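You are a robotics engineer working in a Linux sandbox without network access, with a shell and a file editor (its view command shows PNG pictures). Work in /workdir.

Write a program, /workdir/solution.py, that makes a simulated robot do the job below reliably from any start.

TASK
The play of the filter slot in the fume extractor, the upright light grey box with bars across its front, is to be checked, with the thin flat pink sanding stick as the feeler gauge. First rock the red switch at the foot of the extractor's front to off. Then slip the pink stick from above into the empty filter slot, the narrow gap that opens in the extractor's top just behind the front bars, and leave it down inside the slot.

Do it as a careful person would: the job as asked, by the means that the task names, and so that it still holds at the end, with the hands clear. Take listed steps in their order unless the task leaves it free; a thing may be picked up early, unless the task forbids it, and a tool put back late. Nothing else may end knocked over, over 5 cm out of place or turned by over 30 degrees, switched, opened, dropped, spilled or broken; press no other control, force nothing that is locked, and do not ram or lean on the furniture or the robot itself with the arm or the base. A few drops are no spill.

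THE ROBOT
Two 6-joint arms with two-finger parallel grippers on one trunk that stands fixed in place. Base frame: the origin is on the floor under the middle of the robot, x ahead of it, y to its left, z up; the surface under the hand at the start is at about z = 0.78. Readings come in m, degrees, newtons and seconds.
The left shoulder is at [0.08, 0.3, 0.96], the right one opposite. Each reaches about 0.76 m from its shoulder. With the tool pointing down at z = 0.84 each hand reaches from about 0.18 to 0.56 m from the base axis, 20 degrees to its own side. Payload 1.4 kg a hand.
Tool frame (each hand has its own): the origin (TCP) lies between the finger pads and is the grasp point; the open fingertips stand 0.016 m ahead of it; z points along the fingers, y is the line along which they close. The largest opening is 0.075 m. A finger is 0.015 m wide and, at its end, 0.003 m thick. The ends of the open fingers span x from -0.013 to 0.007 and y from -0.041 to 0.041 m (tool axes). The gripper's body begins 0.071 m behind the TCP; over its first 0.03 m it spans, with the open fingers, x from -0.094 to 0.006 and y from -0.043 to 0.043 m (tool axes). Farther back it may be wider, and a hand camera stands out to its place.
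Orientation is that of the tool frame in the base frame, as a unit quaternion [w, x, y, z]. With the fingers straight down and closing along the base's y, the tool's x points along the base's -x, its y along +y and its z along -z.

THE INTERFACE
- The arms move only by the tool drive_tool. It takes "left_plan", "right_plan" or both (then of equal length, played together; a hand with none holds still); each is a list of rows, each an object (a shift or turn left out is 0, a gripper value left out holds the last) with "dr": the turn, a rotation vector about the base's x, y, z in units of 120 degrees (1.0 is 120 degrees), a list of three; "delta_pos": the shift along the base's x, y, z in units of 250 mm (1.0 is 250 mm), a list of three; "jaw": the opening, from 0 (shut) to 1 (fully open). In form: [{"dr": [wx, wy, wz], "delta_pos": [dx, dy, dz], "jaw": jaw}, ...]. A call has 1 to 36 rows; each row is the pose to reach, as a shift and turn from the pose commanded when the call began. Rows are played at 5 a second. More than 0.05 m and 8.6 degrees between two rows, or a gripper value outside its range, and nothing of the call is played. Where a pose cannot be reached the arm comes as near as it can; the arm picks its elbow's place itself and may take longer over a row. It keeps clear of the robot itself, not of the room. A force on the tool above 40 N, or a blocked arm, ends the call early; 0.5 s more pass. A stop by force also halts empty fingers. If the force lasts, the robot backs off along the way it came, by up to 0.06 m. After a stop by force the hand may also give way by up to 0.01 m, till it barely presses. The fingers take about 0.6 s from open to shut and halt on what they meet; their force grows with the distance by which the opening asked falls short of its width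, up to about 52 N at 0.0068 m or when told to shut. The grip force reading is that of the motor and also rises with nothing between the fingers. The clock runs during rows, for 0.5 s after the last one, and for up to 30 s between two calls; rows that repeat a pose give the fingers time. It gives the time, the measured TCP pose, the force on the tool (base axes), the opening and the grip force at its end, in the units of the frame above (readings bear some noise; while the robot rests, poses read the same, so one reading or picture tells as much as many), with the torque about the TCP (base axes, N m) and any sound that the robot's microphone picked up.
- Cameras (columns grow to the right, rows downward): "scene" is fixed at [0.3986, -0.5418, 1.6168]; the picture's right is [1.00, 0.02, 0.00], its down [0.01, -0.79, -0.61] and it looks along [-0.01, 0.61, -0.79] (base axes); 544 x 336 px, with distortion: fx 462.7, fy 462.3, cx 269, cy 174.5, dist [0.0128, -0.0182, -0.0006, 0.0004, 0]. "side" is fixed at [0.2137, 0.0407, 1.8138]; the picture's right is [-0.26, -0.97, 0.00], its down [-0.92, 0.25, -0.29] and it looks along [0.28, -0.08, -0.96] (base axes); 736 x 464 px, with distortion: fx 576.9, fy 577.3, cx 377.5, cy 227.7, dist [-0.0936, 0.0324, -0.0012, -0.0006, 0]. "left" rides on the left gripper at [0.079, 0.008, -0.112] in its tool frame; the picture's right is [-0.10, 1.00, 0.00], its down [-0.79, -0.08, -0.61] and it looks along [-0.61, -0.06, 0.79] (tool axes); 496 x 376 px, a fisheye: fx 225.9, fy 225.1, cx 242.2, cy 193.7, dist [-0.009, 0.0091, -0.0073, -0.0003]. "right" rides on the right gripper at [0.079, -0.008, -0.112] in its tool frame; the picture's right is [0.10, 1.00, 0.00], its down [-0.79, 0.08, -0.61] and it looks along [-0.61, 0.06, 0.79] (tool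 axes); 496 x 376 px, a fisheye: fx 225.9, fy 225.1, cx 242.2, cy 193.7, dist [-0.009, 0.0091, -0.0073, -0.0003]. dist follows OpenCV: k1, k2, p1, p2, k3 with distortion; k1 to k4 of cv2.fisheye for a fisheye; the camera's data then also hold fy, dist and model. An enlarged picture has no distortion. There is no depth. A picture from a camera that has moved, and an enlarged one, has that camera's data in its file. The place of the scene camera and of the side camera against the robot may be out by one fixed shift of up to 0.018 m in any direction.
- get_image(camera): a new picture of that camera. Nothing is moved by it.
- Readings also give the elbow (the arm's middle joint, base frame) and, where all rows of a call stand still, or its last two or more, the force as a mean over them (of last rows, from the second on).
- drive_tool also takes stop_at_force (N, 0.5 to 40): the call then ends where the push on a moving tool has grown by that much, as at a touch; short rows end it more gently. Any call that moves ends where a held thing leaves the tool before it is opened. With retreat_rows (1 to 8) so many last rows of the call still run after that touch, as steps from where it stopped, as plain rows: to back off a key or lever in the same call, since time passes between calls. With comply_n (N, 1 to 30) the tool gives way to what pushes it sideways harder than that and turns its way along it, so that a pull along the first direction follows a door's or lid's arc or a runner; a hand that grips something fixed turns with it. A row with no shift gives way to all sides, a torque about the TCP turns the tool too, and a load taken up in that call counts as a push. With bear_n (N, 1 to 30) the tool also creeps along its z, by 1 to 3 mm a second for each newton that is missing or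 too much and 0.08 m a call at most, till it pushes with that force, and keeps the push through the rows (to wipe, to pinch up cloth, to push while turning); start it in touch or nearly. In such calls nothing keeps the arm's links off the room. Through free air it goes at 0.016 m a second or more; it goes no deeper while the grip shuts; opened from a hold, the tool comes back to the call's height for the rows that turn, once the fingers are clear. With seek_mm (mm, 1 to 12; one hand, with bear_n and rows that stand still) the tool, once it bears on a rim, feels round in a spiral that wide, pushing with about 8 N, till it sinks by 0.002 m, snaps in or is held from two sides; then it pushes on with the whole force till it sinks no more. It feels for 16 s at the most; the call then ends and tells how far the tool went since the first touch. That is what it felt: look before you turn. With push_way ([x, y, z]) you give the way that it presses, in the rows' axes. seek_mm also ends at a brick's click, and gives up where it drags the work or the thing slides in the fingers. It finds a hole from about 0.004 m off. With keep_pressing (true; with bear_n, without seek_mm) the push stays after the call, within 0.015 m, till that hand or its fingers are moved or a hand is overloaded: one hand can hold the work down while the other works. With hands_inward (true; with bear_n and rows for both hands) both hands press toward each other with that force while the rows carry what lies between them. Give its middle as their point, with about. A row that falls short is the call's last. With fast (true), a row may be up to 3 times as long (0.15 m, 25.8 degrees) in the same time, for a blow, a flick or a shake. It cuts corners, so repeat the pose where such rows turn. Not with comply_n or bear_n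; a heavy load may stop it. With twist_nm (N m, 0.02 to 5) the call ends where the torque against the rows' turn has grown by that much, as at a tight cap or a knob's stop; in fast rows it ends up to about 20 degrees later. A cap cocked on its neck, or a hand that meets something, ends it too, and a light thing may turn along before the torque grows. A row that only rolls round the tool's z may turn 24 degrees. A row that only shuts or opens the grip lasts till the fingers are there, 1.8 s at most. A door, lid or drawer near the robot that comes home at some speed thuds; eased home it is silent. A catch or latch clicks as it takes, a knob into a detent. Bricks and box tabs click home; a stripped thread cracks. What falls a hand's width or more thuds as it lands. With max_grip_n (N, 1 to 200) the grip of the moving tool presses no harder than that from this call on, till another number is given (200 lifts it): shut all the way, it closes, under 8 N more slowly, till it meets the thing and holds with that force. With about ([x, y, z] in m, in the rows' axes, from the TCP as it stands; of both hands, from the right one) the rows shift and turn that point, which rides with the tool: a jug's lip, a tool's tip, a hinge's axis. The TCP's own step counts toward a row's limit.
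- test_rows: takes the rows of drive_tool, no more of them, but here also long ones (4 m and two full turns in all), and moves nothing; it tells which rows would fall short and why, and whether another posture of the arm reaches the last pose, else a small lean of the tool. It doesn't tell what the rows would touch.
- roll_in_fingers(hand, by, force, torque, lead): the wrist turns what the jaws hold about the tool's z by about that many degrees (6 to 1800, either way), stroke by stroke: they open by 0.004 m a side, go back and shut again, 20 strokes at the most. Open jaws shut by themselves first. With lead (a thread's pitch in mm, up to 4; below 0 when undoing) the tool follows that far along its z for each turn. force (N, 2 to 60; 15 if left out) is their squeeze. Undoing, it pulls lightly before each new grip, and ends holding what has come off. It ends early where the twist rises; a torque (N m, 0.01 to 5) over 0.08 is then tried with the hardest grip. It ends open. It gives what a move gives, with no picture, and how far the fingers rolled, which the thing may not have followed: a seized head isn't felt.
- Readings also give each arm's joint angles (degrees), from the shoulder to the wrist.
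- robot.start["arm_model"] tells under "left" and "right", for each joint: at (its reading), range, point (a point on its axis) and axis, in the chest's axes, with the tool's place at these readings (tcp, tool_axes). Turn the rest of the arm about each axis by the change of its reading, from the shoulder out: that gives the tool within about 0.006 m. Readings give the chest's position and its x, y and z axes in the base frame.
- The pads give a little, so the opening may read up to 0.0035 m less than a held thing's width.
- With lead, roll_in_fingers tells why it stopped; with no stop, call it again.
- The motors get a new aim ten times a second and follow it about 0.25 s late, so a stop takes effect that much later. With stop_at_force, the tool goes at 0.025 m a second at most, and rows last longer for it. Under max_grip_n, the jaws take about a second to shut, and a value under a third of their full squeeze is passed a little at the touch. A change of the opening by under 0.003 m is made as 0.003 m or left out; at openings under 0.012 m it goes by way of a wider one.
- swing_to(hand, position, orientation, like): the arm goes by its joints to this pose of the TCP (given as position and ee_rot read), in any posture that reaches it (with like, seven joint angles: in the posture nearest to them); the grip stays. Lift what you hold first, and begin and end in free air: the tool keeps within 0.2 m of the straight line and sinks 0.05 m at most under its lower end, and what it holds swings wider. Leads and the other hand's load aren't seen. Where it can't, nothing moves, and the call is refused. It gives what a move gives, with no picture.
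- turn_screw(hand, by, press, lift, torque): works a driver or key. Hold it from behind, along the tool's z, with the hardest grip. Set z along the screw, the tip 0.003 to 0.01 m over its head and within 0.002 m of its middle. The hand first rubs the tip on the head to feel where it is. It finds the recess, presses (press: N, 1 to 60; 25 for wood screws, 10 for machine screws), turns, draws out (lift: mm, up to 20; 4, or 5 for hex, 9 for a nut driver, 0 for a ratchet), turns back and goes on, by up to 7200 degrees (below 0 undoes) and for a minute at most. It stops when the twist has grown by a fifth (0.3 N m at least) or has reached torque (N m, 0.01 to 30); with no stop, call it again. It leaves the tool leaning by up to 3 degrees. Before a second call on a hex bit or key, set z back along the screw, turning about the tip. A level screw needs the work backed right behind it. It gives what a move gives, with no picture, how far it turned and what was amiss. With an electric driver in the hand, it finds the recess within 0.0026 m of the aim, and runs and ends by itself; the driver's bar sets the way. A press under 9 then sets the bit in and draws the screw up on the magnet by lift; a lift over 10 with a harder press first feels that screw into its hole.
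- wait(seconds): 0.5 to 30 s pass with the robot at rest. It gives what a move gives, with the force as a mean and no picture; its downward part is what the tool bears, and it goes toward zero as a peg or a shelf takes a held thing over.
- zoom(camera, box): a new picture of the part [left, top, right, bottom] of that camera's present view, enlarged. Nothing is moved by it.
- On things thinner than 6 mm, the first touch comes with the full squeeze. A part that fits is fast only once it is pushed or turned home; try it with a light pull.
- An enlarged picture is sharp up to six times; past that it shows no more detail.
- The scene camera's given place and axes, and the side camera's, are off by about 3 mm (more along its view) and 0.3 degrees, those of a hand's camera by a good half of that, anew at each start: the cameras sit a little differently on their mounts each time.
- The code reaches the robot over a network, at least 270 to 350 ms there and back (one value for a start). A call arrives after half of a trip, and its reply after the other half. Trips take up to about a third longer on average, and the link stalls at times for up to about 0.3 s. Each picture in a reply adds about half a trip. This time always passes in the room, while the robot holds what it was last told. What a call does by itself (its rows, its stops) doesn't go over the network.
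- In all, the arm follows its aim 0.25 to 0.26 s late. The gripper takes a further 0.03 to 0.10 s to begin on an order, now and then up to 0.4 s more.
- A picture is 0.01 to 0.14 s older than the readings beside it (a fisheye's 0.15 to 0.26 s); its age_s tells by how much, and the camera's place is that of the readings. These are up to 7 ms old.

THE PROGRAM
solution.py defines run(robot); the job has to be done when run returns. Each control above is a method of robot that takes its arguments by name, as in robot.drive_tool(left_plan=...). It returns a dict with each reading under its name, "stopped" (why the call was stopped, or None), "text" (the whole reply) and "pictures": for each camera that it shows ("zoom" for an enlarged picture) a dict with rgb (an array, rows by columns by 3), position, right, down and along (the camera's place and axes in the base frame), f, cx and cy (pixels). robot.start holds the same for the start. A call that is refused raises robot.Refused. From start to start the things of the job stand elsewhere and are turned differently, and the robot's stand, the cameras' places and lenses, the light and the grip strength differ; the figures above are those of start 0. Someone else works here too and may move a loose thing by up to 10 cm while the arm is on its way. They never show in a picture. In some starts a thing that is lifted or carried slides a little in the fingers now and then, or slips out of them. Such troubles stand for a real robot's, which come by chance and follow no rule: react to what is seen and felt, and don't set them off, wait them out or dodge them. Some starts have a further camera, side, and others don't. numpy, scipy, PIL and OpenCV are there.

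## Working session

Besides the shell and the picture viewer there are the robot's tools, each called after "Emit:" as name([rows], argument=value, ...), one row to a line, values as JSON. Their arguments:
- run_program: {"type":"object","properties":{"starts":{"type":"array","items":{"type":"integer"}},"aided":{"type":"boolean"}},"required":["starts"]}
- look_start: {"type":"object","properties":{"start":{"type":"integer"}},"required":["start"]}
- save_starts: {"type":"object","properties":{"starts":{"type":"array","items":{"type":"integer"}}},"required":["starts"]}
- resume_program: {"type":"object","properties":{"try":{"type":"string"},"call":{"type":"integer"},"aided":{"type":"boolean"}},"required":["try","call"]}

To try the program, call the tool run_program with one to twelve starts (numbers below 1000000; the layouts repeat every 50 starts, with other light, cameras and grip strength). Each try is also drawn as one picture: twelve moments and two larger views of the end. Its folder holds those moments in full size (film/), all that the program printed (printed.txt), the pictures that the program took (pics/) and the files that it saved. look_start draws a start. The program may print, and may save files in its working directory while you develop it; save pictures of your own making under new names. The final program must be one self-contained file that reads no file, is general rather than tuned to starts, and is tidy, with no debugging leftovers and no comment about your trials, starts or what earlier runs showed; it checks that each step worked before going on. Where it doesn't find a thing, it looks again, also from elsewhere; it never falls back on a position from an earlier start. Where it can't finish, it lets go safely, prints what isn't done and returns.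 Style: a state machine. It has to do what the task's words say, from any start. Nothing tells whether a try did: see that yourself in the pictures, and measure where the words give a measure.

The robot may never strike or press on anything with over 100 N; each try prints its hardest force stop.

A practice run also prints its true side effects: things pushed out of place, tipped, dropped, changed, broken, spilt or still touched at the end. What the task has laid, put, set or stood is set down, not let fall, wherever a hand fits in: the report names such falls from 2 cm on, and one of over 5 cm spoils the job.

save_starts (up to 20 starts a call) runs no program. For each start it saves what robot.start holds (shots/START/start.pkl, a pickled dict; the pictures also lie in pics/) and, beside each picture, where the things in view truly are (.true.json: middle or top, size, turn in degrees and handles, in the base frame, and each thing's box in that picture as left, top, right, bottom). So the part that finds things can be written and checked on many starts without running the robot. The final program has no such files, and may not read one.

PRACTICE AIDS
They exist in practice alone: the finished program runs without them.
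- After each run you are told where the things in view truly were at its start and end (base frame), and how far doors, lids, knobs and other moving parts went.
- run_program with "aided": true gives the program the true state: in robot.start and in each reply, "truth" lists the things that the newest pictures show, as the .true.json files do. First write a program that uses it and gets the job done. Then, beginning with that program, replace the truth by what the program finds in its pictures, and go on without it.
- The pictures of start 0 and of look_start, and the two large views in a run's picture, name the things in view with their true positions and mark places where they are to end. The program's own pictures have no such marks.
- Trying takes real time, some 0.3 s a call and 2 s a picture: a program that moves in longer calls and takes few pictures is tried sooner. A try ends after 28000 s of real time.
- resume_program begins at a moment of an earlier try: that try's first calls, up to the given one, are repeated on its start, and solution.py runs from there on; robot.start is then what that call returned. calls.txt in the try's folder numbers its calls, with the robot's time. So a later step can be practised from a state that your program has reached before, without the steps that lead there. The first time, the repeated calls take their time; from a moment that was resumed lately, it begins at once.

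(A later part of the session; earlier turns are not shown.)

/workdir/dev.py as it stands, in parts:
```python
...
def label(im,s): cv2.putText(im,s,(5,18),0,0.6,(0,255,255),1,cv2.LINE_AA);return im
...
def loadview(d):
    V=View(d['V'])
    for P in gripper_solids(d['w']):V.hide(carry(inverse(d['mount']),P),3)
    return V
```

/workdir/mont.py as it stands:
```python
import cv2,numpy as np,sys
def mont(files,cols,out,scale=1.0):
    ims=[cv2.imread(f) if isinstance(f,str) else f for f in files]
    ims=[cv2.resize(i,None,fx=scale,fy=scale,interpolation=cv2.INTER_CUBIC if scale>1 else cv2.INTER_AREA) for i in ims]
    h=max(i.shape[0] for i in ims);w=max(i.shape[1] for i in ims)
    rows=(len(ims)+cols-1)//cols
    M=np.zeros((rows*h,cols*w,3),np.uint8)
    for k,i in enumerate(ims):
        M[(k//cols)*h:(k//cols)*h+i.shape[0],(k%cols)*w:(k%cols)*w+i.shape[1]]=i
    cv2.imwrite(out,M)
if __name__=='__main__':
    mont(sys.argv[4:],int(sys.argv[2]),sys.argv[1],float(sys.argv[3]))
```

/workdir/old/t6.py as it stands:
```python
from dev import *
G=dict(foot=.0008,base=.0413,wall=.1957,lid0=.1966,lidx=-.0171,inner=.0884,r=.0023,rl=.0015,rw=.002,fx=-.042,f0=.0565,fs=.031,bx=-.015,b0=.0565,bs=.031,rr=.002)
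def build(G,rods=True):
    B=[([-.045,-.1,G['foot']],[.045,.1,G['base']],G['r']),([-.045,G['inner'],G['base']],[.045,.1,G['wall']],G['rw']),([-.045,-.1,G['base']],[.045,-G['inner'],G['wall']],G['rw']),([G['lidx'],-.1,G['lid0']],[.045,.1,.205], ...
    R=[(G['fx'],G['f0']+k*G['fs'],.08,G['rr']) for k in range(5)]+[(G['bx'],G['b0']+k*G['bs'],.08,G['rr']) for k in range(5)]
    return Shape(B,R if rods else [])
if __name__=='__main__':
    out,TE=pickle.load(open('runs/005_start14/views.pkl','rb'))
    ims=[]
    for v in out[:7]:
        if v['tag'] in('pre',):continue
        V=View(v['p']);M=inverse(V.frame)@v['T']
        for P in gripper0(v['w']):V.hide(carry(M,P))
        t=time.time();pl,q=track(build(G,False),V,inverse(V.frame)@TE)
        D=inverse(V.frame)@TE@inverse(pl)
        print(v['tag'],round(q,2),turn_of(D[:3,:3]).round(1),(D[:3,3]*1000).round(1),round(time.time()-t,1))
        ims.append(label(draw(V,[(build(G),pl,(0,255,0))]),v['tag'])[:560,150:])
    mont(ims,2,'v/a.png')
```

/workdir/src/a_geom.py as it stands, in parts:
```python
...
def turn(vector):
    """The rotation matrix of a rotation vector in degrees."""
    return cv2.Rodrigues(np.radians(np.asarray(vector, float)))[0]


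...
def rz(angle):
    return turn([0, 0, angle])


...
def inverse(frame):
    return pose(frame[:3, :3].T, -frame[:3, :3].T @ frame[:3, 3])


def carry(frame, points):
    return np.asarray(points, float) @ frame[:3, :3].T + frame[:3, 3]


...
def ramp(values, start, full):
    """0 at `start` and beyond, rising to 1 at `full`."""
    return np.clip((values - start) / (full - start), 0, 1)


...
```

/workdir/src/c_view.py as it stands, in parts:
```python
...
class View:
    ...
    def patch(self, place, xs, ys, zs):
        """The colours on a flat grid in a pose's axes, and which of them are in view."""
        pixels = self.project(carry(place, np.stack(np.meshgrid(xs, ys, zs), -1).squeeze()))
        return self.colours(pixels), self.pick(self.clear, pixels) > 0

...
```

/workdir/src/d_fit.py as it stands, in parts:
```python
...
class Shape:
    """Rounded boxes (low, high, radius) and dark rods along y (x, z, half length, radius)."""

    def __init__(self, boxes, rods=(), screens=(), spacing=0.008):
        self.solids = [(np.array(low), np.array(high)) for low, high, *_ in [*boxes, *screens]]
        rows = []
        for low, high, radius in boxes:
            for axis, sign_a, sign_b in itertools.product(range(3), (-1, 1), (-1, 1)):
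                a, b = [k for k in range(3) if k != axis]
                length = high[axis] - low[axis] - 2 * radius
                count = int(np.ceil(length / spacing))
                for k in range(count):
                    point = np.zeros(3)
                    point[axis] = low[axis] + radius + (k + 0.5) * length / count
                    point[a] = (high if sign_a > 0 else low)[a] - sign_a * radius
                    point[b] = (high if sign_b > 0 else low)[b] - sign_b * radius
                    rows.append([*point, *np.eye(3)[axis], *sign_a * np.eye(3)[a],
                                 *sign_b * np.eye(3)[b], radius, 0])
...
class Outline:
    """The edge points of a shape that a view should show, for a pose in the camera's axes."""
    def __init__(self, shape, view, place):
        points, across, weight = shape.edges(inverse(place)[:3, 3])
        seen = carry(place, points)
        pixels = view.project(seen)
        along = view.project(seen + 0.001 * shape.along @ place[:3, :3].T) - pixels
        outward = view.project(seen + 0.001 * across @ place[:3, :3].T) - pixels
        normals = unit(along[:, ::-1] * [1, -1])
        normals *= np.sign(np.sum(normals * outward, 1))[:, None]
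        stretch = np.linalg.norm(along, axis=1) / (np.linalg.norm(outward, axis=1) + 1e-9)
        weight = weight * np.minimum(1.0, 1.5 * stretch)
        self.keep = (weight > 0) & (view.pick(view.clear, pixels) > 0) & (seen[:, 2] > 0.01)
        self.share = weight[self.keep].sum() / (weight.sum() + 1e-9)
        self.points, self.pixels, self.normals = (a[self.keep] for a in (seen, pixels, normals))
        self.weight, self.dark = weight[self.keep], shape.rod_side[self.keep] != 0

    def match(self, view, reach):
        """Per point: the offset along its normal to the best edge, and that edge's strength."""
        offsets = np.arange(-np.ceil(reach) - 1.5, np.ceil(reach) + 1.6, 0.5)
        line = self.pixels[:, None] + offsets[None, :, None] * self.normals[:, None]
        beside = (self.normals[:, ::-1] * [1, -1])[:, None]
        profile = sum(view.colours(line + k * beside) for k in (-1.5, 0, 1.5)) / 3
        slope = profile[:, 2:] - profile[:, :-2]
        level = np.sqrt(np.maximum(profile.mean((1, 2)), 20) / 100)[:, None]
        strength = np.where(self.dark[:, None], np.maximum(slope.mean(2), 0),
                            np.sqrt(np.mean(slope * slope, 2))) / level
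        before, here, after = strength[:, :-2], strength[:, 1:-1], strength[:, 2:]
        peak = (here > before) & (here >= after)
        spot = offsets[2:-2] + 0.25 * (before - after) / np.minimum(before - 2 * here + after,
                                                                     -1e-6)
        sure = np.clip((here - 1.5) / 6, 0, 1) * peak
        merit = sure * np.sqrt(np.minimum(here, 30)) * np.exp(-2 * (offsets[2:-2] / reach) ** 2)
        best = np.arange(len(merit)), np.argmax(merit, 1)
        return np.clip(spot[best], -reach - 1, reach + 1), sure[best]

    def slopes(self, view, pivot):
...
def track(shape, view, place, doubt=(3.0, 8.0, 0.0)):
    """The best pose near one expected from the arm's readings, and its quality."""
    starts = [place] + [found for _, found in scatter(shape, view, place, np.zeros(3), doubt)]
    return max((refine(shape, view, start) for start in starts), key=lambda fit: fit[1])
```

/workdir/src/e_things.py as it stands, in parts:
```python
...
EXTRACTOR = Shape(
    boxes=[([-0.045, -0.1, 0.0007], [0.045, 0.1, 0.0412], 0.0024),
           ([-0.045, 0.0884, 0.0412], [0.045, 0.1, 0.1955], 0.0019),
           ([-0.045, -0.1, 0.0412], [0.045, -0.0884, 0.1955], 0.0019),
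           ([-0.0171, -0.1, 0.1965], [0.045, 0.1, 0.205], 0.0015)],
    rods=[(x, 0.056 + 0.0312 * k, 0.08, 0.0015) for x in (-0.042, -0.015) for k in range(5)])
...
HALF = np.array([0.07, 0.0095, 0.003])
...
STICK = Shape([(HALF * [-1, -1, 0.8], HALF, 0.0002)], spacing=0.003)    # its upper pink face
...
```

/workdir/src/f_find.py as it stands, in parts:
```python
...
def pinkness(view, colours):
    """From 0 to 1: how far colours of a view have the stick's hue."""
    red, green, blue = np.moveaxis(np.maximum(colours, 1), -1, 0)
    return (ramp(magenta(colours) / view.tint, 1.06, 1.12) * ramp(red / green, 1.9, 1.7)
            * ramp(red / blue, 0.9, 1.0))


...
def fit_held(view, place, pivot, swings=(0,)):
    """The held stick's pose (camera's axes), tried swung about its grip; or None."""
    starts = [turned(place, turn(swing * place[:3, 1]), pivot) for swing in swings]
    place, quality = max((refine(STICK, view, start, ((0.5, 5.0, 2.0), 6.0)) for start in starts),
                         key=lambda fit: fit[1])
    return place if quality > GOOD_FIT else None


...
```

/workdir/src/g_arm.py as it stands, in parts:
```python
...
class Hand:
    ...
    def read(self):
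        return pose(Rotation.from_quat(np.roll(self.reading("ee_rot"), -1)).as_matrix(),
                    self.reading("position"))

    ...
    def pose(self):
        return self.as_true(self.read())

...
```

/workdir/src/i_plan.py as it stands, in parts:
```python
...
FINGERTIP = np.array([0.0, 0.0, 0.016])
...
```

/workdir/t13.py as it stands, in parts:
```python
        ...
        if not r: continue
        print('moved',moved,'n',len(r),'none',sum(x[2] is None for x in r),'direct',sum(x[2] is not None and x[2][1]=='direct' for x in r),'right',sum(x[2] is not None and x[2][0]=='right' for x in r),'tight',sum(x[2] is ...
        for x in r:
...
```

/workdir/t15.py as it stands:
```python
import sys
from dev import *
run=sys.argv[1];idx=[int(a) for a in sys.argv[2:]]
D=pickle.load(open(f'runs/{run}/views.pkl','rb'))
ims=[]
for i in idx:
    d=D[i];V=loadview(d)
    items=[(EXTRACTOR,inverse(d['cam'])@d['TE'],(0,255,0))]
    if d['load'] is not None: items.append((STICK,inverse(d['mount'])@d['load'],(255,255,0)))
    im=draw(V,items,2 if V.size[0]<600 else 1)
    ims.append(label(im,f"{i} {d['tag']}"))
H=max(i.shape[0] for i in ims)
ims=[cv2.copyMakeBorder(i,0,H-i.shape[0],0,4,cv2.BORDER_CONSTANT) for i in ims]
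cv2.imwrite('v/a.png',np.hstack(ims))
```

View /workdir/v/a.png

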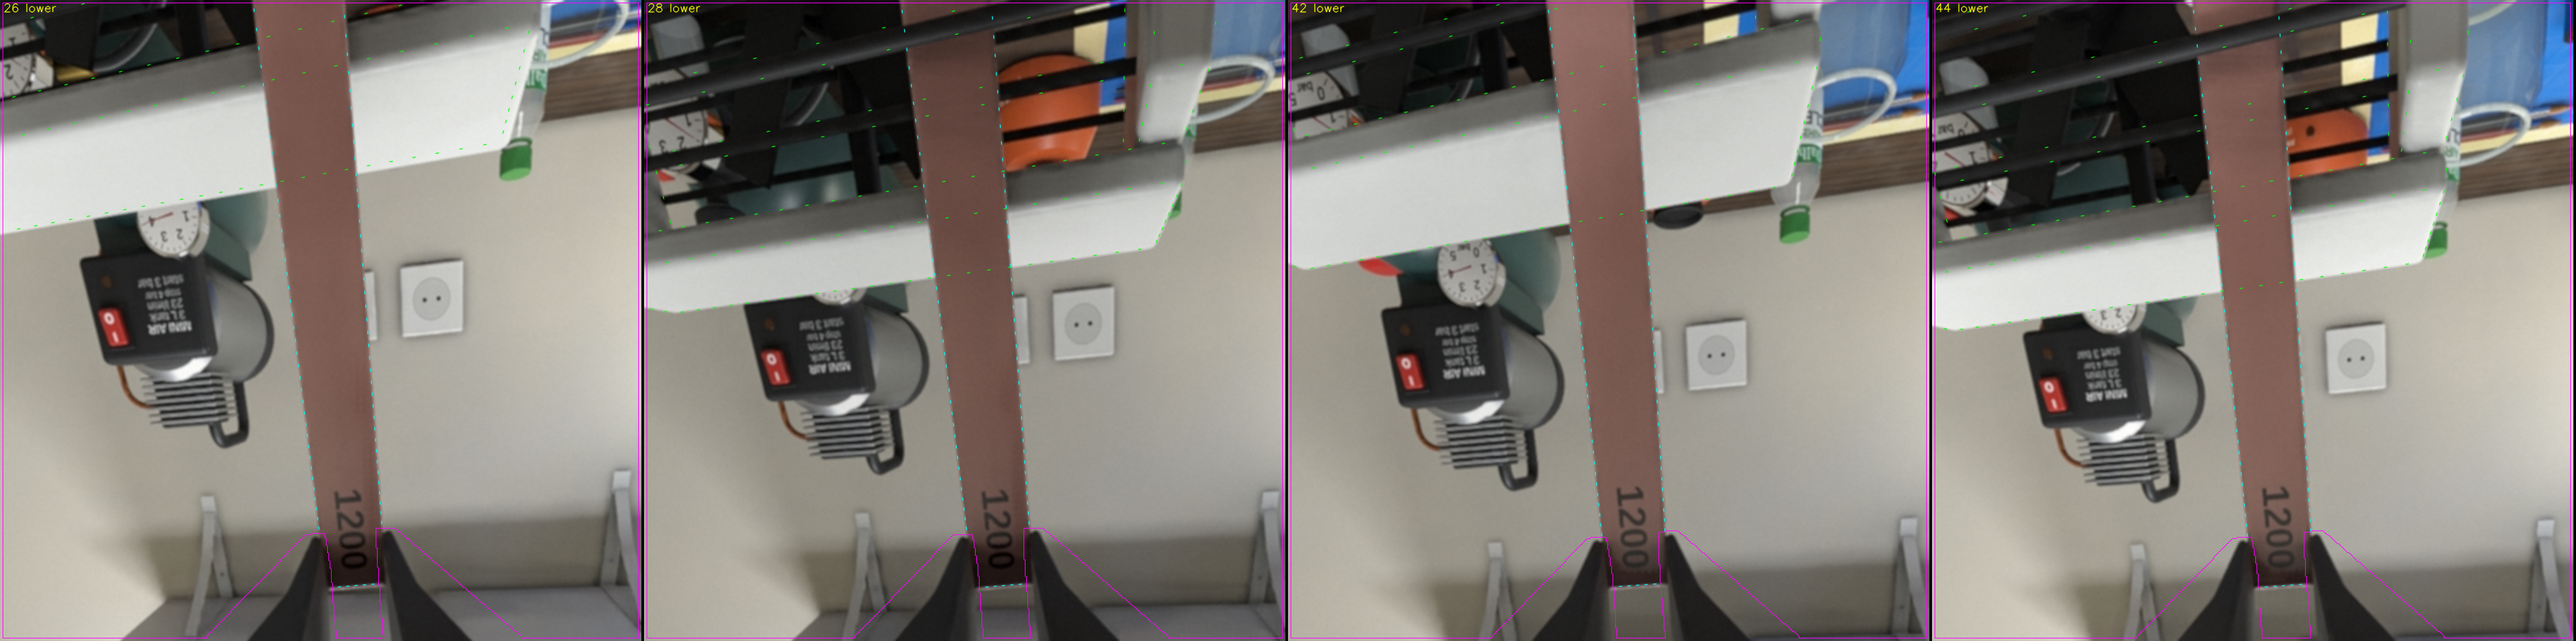

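```bash
cd /workdir && cat > t16.py <<'EOF'
import sys
from dev import *
from multiprocessing import Pool
def mk(d,g):
    V=loadview(d)
    if g!=1:
        lin=(V.rgb.astype(np.float32)/255)**g
        V.lin=cv2.GaussianBlur(lin,(0,0),0.6)
    return V
_match=Outline.match
def match(self,view,reach):
    if not hasattr(view,'lin'): return _match(self,view,reach)
    spot,sure=_match(self,view,reach)
    # refine by half level crossing in linear light
    W=view.W
    offs=np.arange(-W,W+.01,0.5)
    line=(self.pixels+spot[:,None]*self.normals)[:,None]+offs[None,:,None]*self.normals[:,None]
    beside=(self.normals[:,::-1]*[1,-1])[:,None]
    prof=sum(cv2.remap(view.lin,(line+k*beside).astype(np.float32),None,cv2.INTER_CUBIC,borderMode=cv2.BORDER_REPLICATE) for k in(-1.5,0,1.5))/3
    a,b=prof[:,:2].mean(1),prof[:,-2:].mean(1)
    t=np.sum((prof-a[:,None])*(b-a)[:,None],2)/(np.sum((b-a)**2,1)[:,None]+1e-9)
    shift=(0.5-t.mean(1))*(2*W+.5)
    return spot+np.clip(shift,-1.5,1.5),sure
Outline.match=match
def one(run):
    D=pickle.load(open(f'{run}/views.pkl','rb'));out=[];ref=None
    for i,d in enumerate(D):
        if d['load'] is None or d['V']['model']=='fisheye': continue
        if d['tag'] in('take','lay_handy'): ref=d['load']
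        if ref is None: continue
        row=[]
        for g,W in VAR:
            V=mk(d,g);V.W=W
            pv=carry(inverse(d['mount']),FINGERTIP)
            p=fit_held(V,inverse(d['mount'])@d['load'],pv)
            if p is not None: p=fit_held(V,p,pv)
            if p is None: row.append([np.nan]*3);continue
            L=d['mount']@p;S=inverse(L)
            row.append([carry(S,FINGERTIP)[2]*1000,np.degrees(np.arcsin(S[0,2])),carry(inverse(ref)@L,[HALF[0],0,0])[2]*1000])
        out.append((run,i,d['tag'],np.array(row)))
    return out
VAR=[(1,0),(1.001,4),(2.2,3),(2.2,4),(2.2,6)]
if __name__=='__main__':
    runs=sorted(glob.glob('runs/016_*')+glob.glob('runs/013_*'))
    with Pool(8) as P: R=sum(P.map(one,runs),[])
    pickle.dump(R,open('v/t16.pkl','wb'))
    for tag in('take','bring_to_slot','lower'):
        A=np.array([r[3] for r in R if r[2]==tag])
        print(tag,len(A))
        for k,v in enumerate(VAR): print('  ',v,'tipz %.1f±%.1f lean %.1f±%.1f foot %.1f±%.1f'%tuple(np.c_[np.nanmedian(A[:,k],0),np.nanstd(A[:,k],0)].ravel()))
EOF
nproc; time python3 t16.py
```

```text
2
take 46
   (1, 0) tipz -0.7±2.3 lean 15.1±19.8 foot -2.4±4.7
   (1.001, 4) tipz 0.6±2.2 lean 15.3±17.1 foot -3.5±3.6
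   (2.2, 3) tipz 0.8±2.2 lean 14.6±19.3 foot -3.5±3.5
   (2.2, 4) tipz 1.7±2.3 lean 14.9±17.1 foot -4.0±3.6
   (2.2, 6) tipz 0.9±2.0 lean 16.4±17.7 foot -6.1±4.6
bring_to_slot 50
   (1, 0) tipz 3.5±3.2 lean 13.9±2.2 foot -3.8±4.3
   (1.001, 4) tipz 4.2±3.3 lean 13.8±2.7 foot -3.5±5.1
   (2.2, 3) tipz 3.4±2.6 lean 14.1±2.2 foot -3.1±4.4
   (2.2, 4) tipz 4.0±2.8 lean 13.9±2.5 foot -2.9±4.7
   (2.2, 6) tipz 4.4±3.1 lean 13.6±2.9 foot -2.2±5.4
lower 123
   (1, 0) tipz 4.0±3.2 lean 14.1±2.3 foot -3.9±4.2
   (1.001, 4) tipz 4.9±3.9 lean 13.6±2.7 foot -3.5±4.4
   (2.2, 3) tipz 3.6±3.2 lean 14.1±2.4 foot -4.3±4.1
   (2.2, 4) tipz 4.1±3.6 lean 13.9±2.6 foot -4.2±4.1
   (2.2, 6) tipz 4.5±4.1 lean 13.5±3.0 foot -3.5±4.5
real	0m16.220s
user	0m29.802s
sys	0m1.214s
```

```bash
cd /workdir && cat > t17.py <<'EOF'
import sys
from dev import *
ims=[]
for run,i in [('016_start12004',17),('016_start12004',26),('016_start12004',28),('016_start12004',44),('016_start12004',48)]:
    D=pickle.load(open(f'runs/{run}/views.pkl','rb'))
    ref=[d['load'] for d in D[:i+1] if d['tag']=='take' and d['load'] is not None][-1]
    d=D[i];V=loadview(d)
    place=inverse(d['mount'])@ref
    c,seen=V.patch(place,np.arange(-.075,.075,.00018),np.arange(-.016,.016,.0001),HALF[2])
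    im=np.clip(255*(np.maximum(c,0)/255)**.7,0,255).astype(np.uint8).transpose(1,0,2)[:,:,::-1].copy()
    for y in(-.0095,.0095):
        x=int((y+.016)/.0001)
        for r in range(0,im.shape[0],30): cv2.line(im,(x,r),(x,r+4),(0,255,0),1)
    ims.append(label(im,str(i)))
cv2.imwrite('v/a.png',np.hstack(ims))
EOF
python3 t17.py
```

```text
(no output)
```

View /workdir/v/a.png

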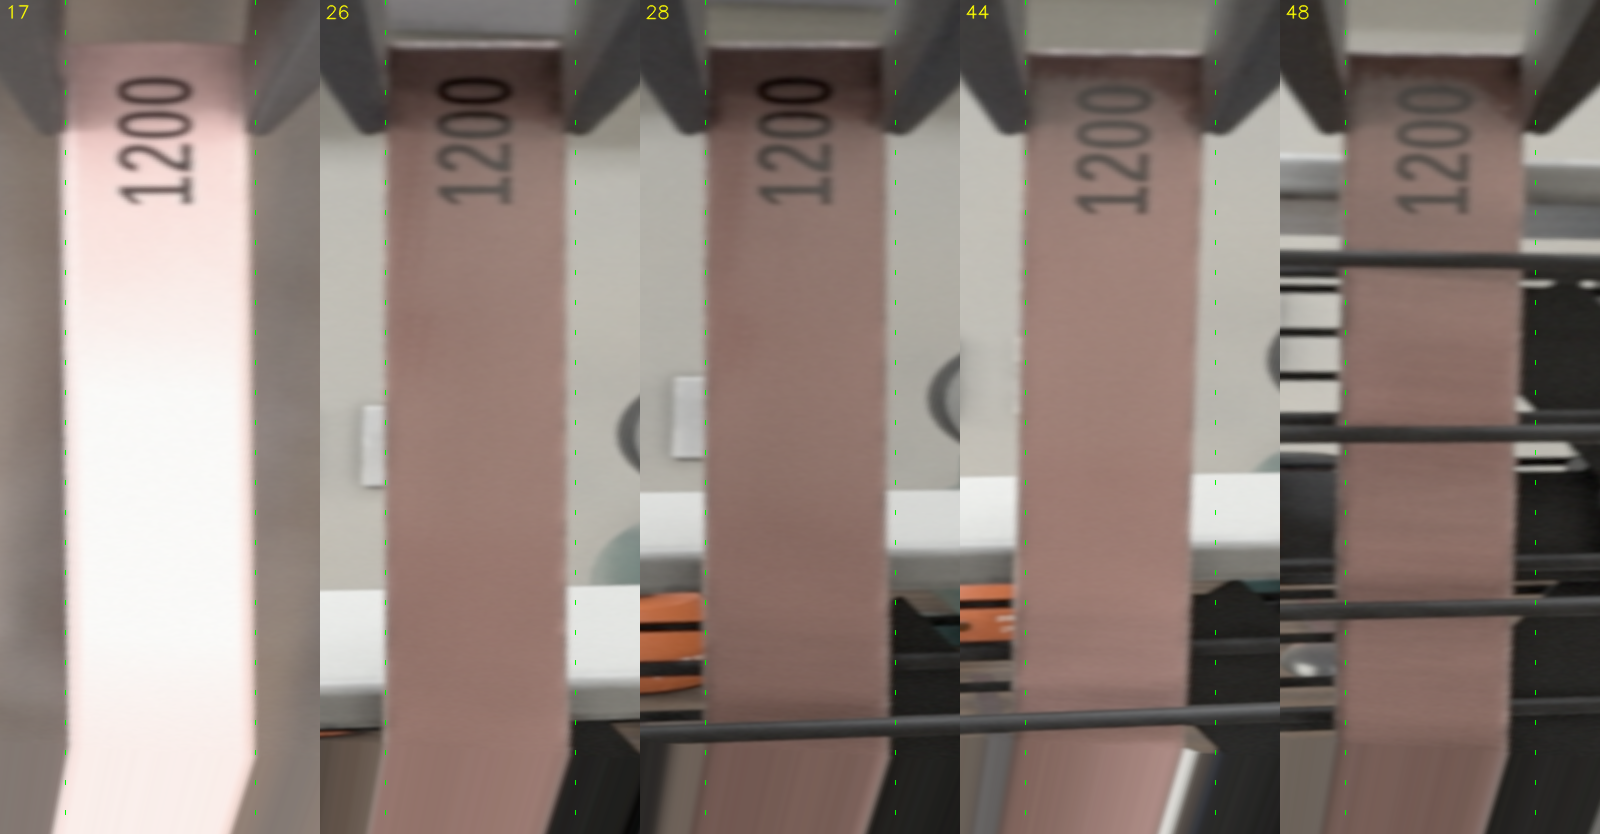

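```bash
cd /workdir && cp -r src old/src_016 && python3 - <<'EOF'
import re
p='src/d_fit.py';s=open(p).read()
s=s.replace('''    """Rounded boxes (low, high, radius) and dark rods along y (x, z, half length, radius)."""

    def __init__(self, boxes, rods=(), screens=(), spacing=0.008):
        self.solids = [(np.array(low), np.array(high)) for low, high, *_ in [*boxes, *screens]]
''','''    """Rounded boxes (low, high, radius) and dark rods along y (x, z, half length, radius).

    `rim` is the width of a light border, which can't be told from a brighter background.
    """

    def __init__(self, boxes, rods=(), spacing=0.008, rim=0.0):
        self.solids = [(np.array(low), np.array(high)) for low, high, _ in boxes]
        self.rim = rim
''')
s=s.replace('''        normals *= np.sign(np.sum(normals * outward, 1))[:, None]
''','''        per_mm = np.sum(normals * outward, 1)
        normals *= np.sign(per_mm)[:, None]
''')
s=s.replace('''        self.weight, self.dark = weight[self.keep], shape.rod_side[self.keep] != 0
''','''        self.weight, self.dark = weight[self.keep], shape.rod_side[self.keep] != 0
        self.rim = 1000 * shape.rim * np.abs(per_mm[self.keep])
''')
s=s.replace('''        return np.clip(spot[best], -reach - 1, reach + 1), sure[best]
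''','''        brighter = slope.mean(2)[:, 1:-1][best] > 0
        return np.clip(spot[best], -reach - 1, reach + 1) + brighter * self.rim, sure[best]
''')
open(p,'w').write(s)
EOF
cat > t16.py <<'EOF'
import sys
from dev import *
from multiprocessing import Pool
def one(run):
    D=pickle.load(open(f'{run}/views.pkl','rb'));out=[];ref={}
    for i,d in enumerate(D):
        if d['load'] is None or d['V']['model']=='fisheye': continue
        row=[]
        for rim in VAR:
            V=loadview(d);STICK.rim=rim/1000
            pv=carry(inverse(d['mount']),FINGERTIP)
            p=fit_held(V,inverse(d['mount'])@d['load'],pv)
            if p is not None: p=fit_held(V,p,pv)
            if p is None: row.append([np.nan]*5);continue
            L=d['mount']@p;S=inverse(L)
            if d['tag']=='take': ref[rim]=L;nom=d['load']
            R=ref[rim]
            lean=lambda L:np.degrees(np.arcsin(inverse(L)[0,2]))
            row.append([carry(S,FINGERTIP)[2]*1000,lean(L)-lean(R),carry(inverse(R)@L,[HALF[0],0,0])[2]*1000,lean(L)-lean(nom),carry(inverse(nom)@L,[HALF[0],0,0])[2]*1000])
        out.append((run,i,d['tag'],np.array(row),lean(nom)))
    return out
VAR=[0,.3,.4,.5,.6]
if __name__=='__main__':
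    runs=sorted(glob.glob('runs/016_*')+glob.glob('runs/013_*'))
    with Pool(2) as P: R=sum(P.map(one,runs),[])
    pickle.dump(R,open('v/t16.pkl','wb'))
    for tag in('take','bring_to_slot','lower'):
        A=np.array([r[3] for r in R if r[2]==tag and r[4]>4])
        print(tag,len(A))
        for k,v in enumerate(VAR): print('  ',v,'tipz %.1f±%.1f | vs take: lean %.1f±%.1f foot %.1f±%.1f | vs nominal: lean %.1f±%.1f foot %.1f±%.1f'%tuple(np.c_[np.nanmedian(A[:,k],0),np.nanstd(A[:,k],0)].ravel()))
EOF
time python3 t16.py
```

```text
multiprocessing.pool.RemoteTraceback: 
"""
Traceback (most recent call last):
  File "/workdir/t16.py", line 20, in one
    out.append((run,i,d['tag'],np.array(row),lean(nom)))
                                             ^^^^
UnboundLocalError: cannot access local variable 'lean' where it is not associated with a value
"""

The above exception was the direct cause of the following exception:

Traceback (most recent call last):
  File "/workdir/t16.py", line 25, in <module>
    with Pool(2) as P: R=sum(P.map(one,runs),[])
                             ~~~~~^^^^^^^^^^
UnboundLocalError: cannot access local variable 'lean' where it is not associated with a value

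real	0m15.192s
user	0m27.710s
sys	0m0.590s
```

```bash
cd /workdir && python3 - <<'EOF'
s=open('t16.py').read()
s=s.replace("            lean=lambda L:np.degrees(np.arcsin(inverse(L)[0,2]))\n","")
s=s.replace("def one(run):","lean=lambda L:np.degrees(np.arcsin(inverse(L)[0,2]))\ndef one(run):")
s=s.replace("            if p is None: row","            if d['tag']=='take': nom=d['load'];ref[rim]=nom\n            if p is None: row")
open('t16.py','w').write(s)
EOF
time python3 t16.py
```

```text
take 26
   0 tipz -0.7±2.2 | vs take: lean 0.0±0.0 foot 0.0±0.0 | vs nominal: lean 0.8±2.0 foot -3.8±4.8
   0.3 tipz -0.7±2.2 | vs take: lean 0.0±0.0 foot 0.0±0.0 | vs nominal: lean 0.8±2.0 foot -3.7±4.8
   0.4 tipz -0.7±2.2 | vs take: lean 0.0±0.0 foot 0.0±0.0 | vs nominal: lean 0.8±2.0 foot -3.8±4.8
   0.5 tipz -0.7±2.2 | vs take: lean 0.0±0.0 foot 0.0±0.0 | vs nominal: lean 0.9±2.0 foot -3.7±4.8
   0.6 tipz -0.7±2.2 | vs take: lean 0.0±0.0 foot 0.0±0.0 | vs nominal: lean 0.8±2.0 foot -3.8±4.8
bring_to_slot 50
   0 tipz 3.5±3.2 | vs take: lean -2.1±1.8 foot -0.2±3.9 | vs nominal: lean -0.9±2.0 foot -3.8±4.3
   0.3 tipz -1.7±2.2 | vs take: lean -0.3±1.5 foot 1.3±3.5 | vs nominal: lean 1.0±1.6 foot -2.8±3.9
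   0.4 tipz -3.3±2.2 | vs take: lean 0.4±1.7 foot 1.1±3.9 | vs nominal: lean 1.5±1.8 foot -2.0±4.2
   0.5 tipz -4.6±2.3 | vs take: lean 0.6±2.1 foot 0.5±4.6 | vs nominal: lean 2.0±2.2 foot -1.2±4.9
   0.6 tipz -5.9±2.5 | vs take: lean 0.9±2.5 foot 0.6±5.4 | vs nominal: lean 2.5±2.7 foot -0.8±5.7
lower 123
   0 tipz 4.0±3.2 | vs take: lean -2.0±1.9 foot 0.5±3.8 | vs nominal: lean -0.8±2.0 foot -3.9±4.2
   0.3 tipz -1.1±2.4 | vs take: lean -0.6±1.7 foot 1.7±3.5 | vs nominal: lean 0.5±1.8 foot -2.4±4.0
   0.4 tipz -2.3±2.3 | vs take: lean 0.0±1.7 foot 1.6±3.7 | vs nominal: lean 0.9±1.8 foot -1.6±4.2
   0.5 tipz -4.1±2.5 | vs take: lean 0.3±2.0 foot 1.1±4.3 | vs nominal: lean 1.3±2.2 foot -1.3±4.8
   0.6 tipz -5.5±2.9 | vs take: lean 0.4±2.5 foot 1.2±5.0 | vs nominal: lean 1.8±2.6 foot -1.0±5.4
real	0m20.370s
user	0m36.406s
sys	0m0.607s
```

```bash
cd /workdir && cat t14.py; grep -h "TRUE" runs/012_start*/log.txt | tail -12 | cut -c1-150; python3 - <<'EOF'
import pickle,glob
D=pickle.load(open(sorted(glob.glob('/workdir/runs/012_*'))[0]+'/views.pkl','rb'))
for d in D:
    if d['tag']=='lower' and d['truth']:
        print([t for t in d['truth'] if t['name']=='sanding stick']);break
EOF
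ls runs | cut -c1-3 | uniq -c | tr '\n' ' '
```

```text
from dev import *
import re,sys
o=[]
for d in sorted(glob.glob(f'runs/{sys.argv[1]}_start*')):
    n=int(d.split('start')[1])
    try: T=truth(n%50)
    except Exception: continue
    E=pose(rz(3),[*T['fume extractor']['centre'][:2],.78]);c=carry(inverse(E),T['pink']['centre'])*1000
    m=re.search(r'== take stick \[(.*?)\]',open(d+'/log.txt').read())
    if m: o.append(f"{n}:{np.linalg.norm(np.array(m.group(1).split(),float)-c):.0f}")
print(' '.join(o))
  look 21 l [176, 0, 276, 208] TRUE [-32.2  35.7 255. ] yaw 162.0 tilt 92 foot 185
  look 22 l  TRUE [-30.1  36.6 232. ] yaw 158.0 tilt 93 foot 162
  look 23 l [175, 0, 276, 208] TRUE [-30.1  36.6 232. ] yaw 158.0 tilt 93 foot 162
  look 24 l  TRUE [-32.9  40.8 193. ] yaw 176.0 tilt 95 foot 123
  look 25 l [176, 0, 276, 208] TRUE [-32.9  40.8 193. ] yaw 176.0 tilt 95 foot 123
  look 26 l  TRUE [-28.9  40.6 144. ] yaw 175.0 tilt 94 foot 74
  look 27 l [175, 0, 277, 208] TRUE [-28.9  40.6 144. ] yaw 175.0 tilt 94 foot 74
  look 28 l  TRUE [-27.9  40.5 127. ] yaw 174.0 tilt 91 foot 57
  look 29 r  TRUE [-25.   38.4 115. ] yaw 87.0 tilt 90 foot 45
  look 30 r [198, 58, 315, 189] TRUE [-25.   38.4 115. ] yaw 87.0 tilt 90 foot 45
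  look 31 r  TRUE [-25.   38.4 115. ] yaw 87.0 tilt 90 foot 45
  look 32 r [197, 31, 287, 121] TRUE [-25.   38.4 115. ] yaw 87.0 tilt 90 foot 45
[{'name': 'sanding stick', 'centre': [0.442, -0.008, 1.061], 'size': [0.14, 0.019, 0.006], 'yaw': 3.0, 'tilt': 92, 'foot_top_z': [0.991, 1.131]}, {'name': 'sanding stick', 'centre': [0.555, -0.224, 0.783], 'size': [0.14, 0.019, 0.006], 'yaw': -90.0, 'tilt': 0, 'foot_top_z': [0.78, 0.786]}, {'name': 'sanding stick', 'centre': [0.585, -0.22, 0.783], 'size': [0.14, 0.019, 0.006], 'yaw': -92.0, 'tilt': 0, 'foot_top_z': [0.78, 0.786]}]
      2 003       1 004       3 005       1 006       1 007       3 008       2 009       6 010      12 011      12 012      12 013       1 014       8 015      12 016 
```

```bash
cd /workdir && cat > t18.py <<'EOF'
import sys
from dev import *
from multiprocessing import Pool
lean=lambda L:np.degrees(np.arcsin(inverse(L)[0,2]))
def cases():
    C=[]
    for run in sorted(sum((glob.glob(f'runs/{r}_*') for r in('011','012','015')),[])):
        D=pickle.load(open(f'{run}/views.pkl','rb'));E=None;nom=None
        for i,d in enumerate(D):
            for t in d['truth'] or []:
                if t['name']=='fume extractor': E=pose(rz(t['yaw']+90),[*t['centre'][:2],.78])
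            if d['load'] is None or d['V']['model']=='fisheye': continue
            if d['tag']=='take': nom=d['load'];tk=d
            if d['tag'] not in('lower','bring_to_slot') or E is None: continue
            t=[t for t in d['truth'] or [] if t['name']=='sanding stick' and t['centre'][2]>.85]
            if not t: continue
            c=carry(inverse(E),t[0]['centre'])
            # camera pose after the sighting that preceded this zoom
            C.append(dict(run=run,i=i,d=d,take=tk,c=c,foot=c[0]+.07*np.sin(np.radians(t[0]['tilt']-90))))
    return C
if __name__=='__main__':
    C=cases();pickle.dump(C,open('v/held.pkl','wb'));print(len(C))
EOF
python3 t18.py
cat > t19.py <<'EOF'
from dev import *
from multiprocessing import Pool
C=pickle.load(open('v/held.pkl','rb'))
def base(rim):
    def f(V,place,pv):
        STICK.rim=rim/1000
        p=fit_held(V,place,pv)
        return None if p is None else fit_held(V,p,pv)
    return f
def chroma(half,g,W=.0016):
    def f(V,place,pv):
        place=base(.3)(V,place,pv)
        if place is None: return None
        xs=np.arange(-.052,.068,.002)
        for it in range(2):
            pts=[];ws=[]
            for s in(-1,1):
                ys=s*(half+np.linspace(-W,W,33))
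                c,seen=V.patch(place,xs,ys,HALF[2])
                c=(np.maximum(c,1)/255)**g
                inner,outer=c[:6].mean(0),c[-6:].mean(0)
                # direction in colour space that is blind to white (rim)
                white=np.ones(3)/np.sqrt(3)
                dlt=inner-outer;dlt=dlt-(dlt@white)[:,None]*white
                t=np.sum((c-outer)*dlt,2)/(np.sum(dlt*dlt,1)+1e-12)
                y=half-W+2*W*33/32*t.mean(0)-W/32
                con=np.linalg.norm(dlt,axis=1)/np.linalg.norm(inner,axis=1)
                oc=np.linalg.norm(outer-(outer@white)[:,None]*white,axis=1)/np.linalg.norm(inner,axis=1)
                w=seen.all(0)*ramp(con,.03,.08)*(np.abs(y-half)<W*.6)*pinkness(V,255*inner**(1/g))*ramp(oc/(con+1e-6),1,.5)
                pts.append(np.c_[xs,s*y,np.full(len(xs),HALF[2]),np.full(len(xs),s)]);ws.append(w)
            P=np.vstack(pts);w0=np.concatenate(ws)
            if w0.sum()<20: return place
            eye=inverse(place)[:3,3]
            ray=(P[:,:3]-eye);k=ray[:,1]/ray[:,2]   # dy per dz along the ray
            # true edge: y=s*half+a+b*x at z=HALF+c+d*x ; seen y = true y - k*(c+d*x)
            A=np.c_[np.ones(len(P)),P[:,0],-k,-k*P[:,0]];r=P[:,1]-P[:,3]*half
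            w=w0
            for _ in range(5):
                q=np.linalg.lstsq(A*np.sqrt(w)[:,None],r*np.sqrt(w),rcond=None)[0]
                w=w0/(1+((r-A@q)/.00012)**2)
            place=place@pose(turn(np.degrees([0,-q[3],q[1]])),[0,q[0],q[2]])
        return place
    return f
VAR={'rim0':base(0),'rim.25':base(.25),'rim.3':base(.3),'chr9.2 g1':chroma(.0092,1),'chr9.2 g2.2':chroma(.0092,2.2),'chr9.1 g1':chroma(.0091,1)}
def one(c):
    d=c['d'];V=loadview(d);pv=carry(inverse(d['mount']),FINGERTIP);row=[]
    for f in VAR.values():
        p=f(V,inverse(d['mount'])@d['load'],pv)
        if p is None: row.append([np.nan]*3);continue
        E=inverse(d['TE'])@d['cam']@p
        row.append([(E[0,3]-c['c'][0])*1000,(carry(E,[HALF[0],0,0])[0]-c['foot'])*1000,carry(inverse(d['mount']@p),FINGERTIP)[2]*1000])
    return row
if __name__=='__main__':
    with Pool(2) as P: A=np.array(P.map(one,C))
    np.save('v/A.npy',A)
    z=np.array([c['c'][2]-.07 for c in C]);tag=np.array([c['d']['tag'] for c in C])
    for nm,m in(('front',(tag=='bring_to_slot')&(z<.15)),('top',z>.2),('in',(tag=='lower')&(z<=.2))):
        print(nm,m.sum())
        for k,v in enumerate(VAR): print('  %-12s'%v,'centre %.1f±%.1f foot %.1f±%.1f tipz %.1f±%.1f'%tuple(np.c_[np.nanmean(A[m,k],0),np.nanstd(A[m,k],0)].ravel()),'max %.1f'%np.nanmax(np.abs(A[m,k,1])),np.isnan(A[m,k,0]).sum())
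EOF
time python3 t19.py
```

```text
195
front 31
  rim0         centre -0.8±1.9 foot -3.8±1.7 tipz 1.7±2.5 max 10.1 0
  rim.25       centre -2.4±1.7 foot -2.7±1.6 tipz -2.1±2.2 max 8.6 0
  rim.3        centre -2.6±1.7 foot -2.4±1.6 tipz -2.8±2.2 max 8.3 0
  chr9.2 g1    centre -3.6±1.8 foot -4.6±1.6 tipz -2.8±2.2 max 10.1 0
  chr9.2 g2.2  centre -4.0±2.0 foot -3.2±1.9 tipz -4.7±2.1 max 7.6 0
  chr9.1 g1    centre -5.1±1.8 foot -6.1±1.6 tipz -4.3±2.2 max 11.9 0
top 56
  rim0         centre 2.5±1.8 foot 0.9±1.9 tipz 3.8±2.5 max 6.9 0
  rim.25       centre -1.3±1.8 foot -2.1±1.8 tipz -0.7±2.5 max 7.0 0
  rim.3        centre -2.0±1.8 foot -2.7±1.9 tipz -1.5±2.4 max 7.9 0
  chr9.2 g1    centre -2.0±1.8 foot -1.2±1.8 tipz -2.8±2.5 max 5.7 0
  chr9.2 g2.2  centre -3.5±1.9 foot -3.2±2.4 tipz -3.8±2.5 max 7.2 0
  chr9.1 g1    centre -3.5±1.8 foot -2.7±1.9 tipz -4.3±2.5 max 8.1 0
in 108
  rim0         centre 0.4±2.1 foot -2.0±2.1 tipz 3.2±3.3 max 5.3 0
  rim.25       centre -2.0±1.4 foot -2.4±1.8 tipz -1.0±2.6 max 7.6 0
  rim.3        centre -2.5±1.3 foot -2.5±1.9 tipz -1.8±2.5 max 8.1 0
  chr9.2 g1    centre -2.8±1.5 foot -2.9±1.9 tipz -2.1±2.4 max 6.7 0
  chr9.2 g2.2  centre -3.8±1.4 foot -1.5±2.3 tipz -5.1±2.8 max 8.1 0
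  chr9.1 g1    centre -4.3±1.5 foot -4.3±1.9 tipz -3.6±2.4 max 8.1 0
real	0m15.286s
user	0m26.851s
sys	0m0.673s
```

```bash
cd /workdir && python3 t15.py 016_start2018 2 11; cat > t20.py <<'EOF'
from dev import *
import sys
for run in sys.argv[1:]:
    D=pickle.load(open(f'runs/{run}/views.pkl','rb'))
    for i,d in enumerate(D):
        if d['tag']!='switch_off' or d['V']['model']!='fisheye' or d['TE'] is None: continue
        V=loadview(d);p,q=track(EXTRACTOR,V,inverse(d['cam'])@d['TE'],(3.5,10.,0.))
        print(run,i,'q %.2f share %.2f'%(q,Outline(EXTRACTOR,V,p).share),(inverse(p)[:3,3]*1000).round(),(inverse(d['TE'])@d['cam'])[:3,3].round(3)*1000)
EOF
python3 t20.py 016_start2018
```

```text
016_start2018 1 q 0.55 share 0.79 [-205. -153.  182.] [-210. -149.  178.]
016_start2018 2 q 0.48 share 0.75 [-184. -146.  134.] [-184. -146.  134.]
016_start2018 4 q 0.57 share 0.79 [-212. -154.  176.] [-215. -148.  173.]
016_start2018 5 q 0.50 share 0.74 [-181. -147.  134.] [-182. -147.  136.]
016_start2018 7 q 0.58 share 0.78 [-212. -157.  176.] [-215. -151.  174.]
016_start2018 8 q 0.48 share 0.76 [-185. -148.  134.] [-186. -147.  136.]
016_start2018 10 q 0.56 share 0.78 [-212. -155.  176.] [-216. -150.  171.]
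016_start2018 11 q 0.50 share 0.75 [-181. -146.  134.] [-183. -144.  137.]
016_start2018 13 q 0.52 share 0.67 [-164. -148.  108.] [-163. -148.  110.]
016_start2018 14 q 0.50 share 0.73 [-179. -146.  136.] [-179. -145.  136.]
```

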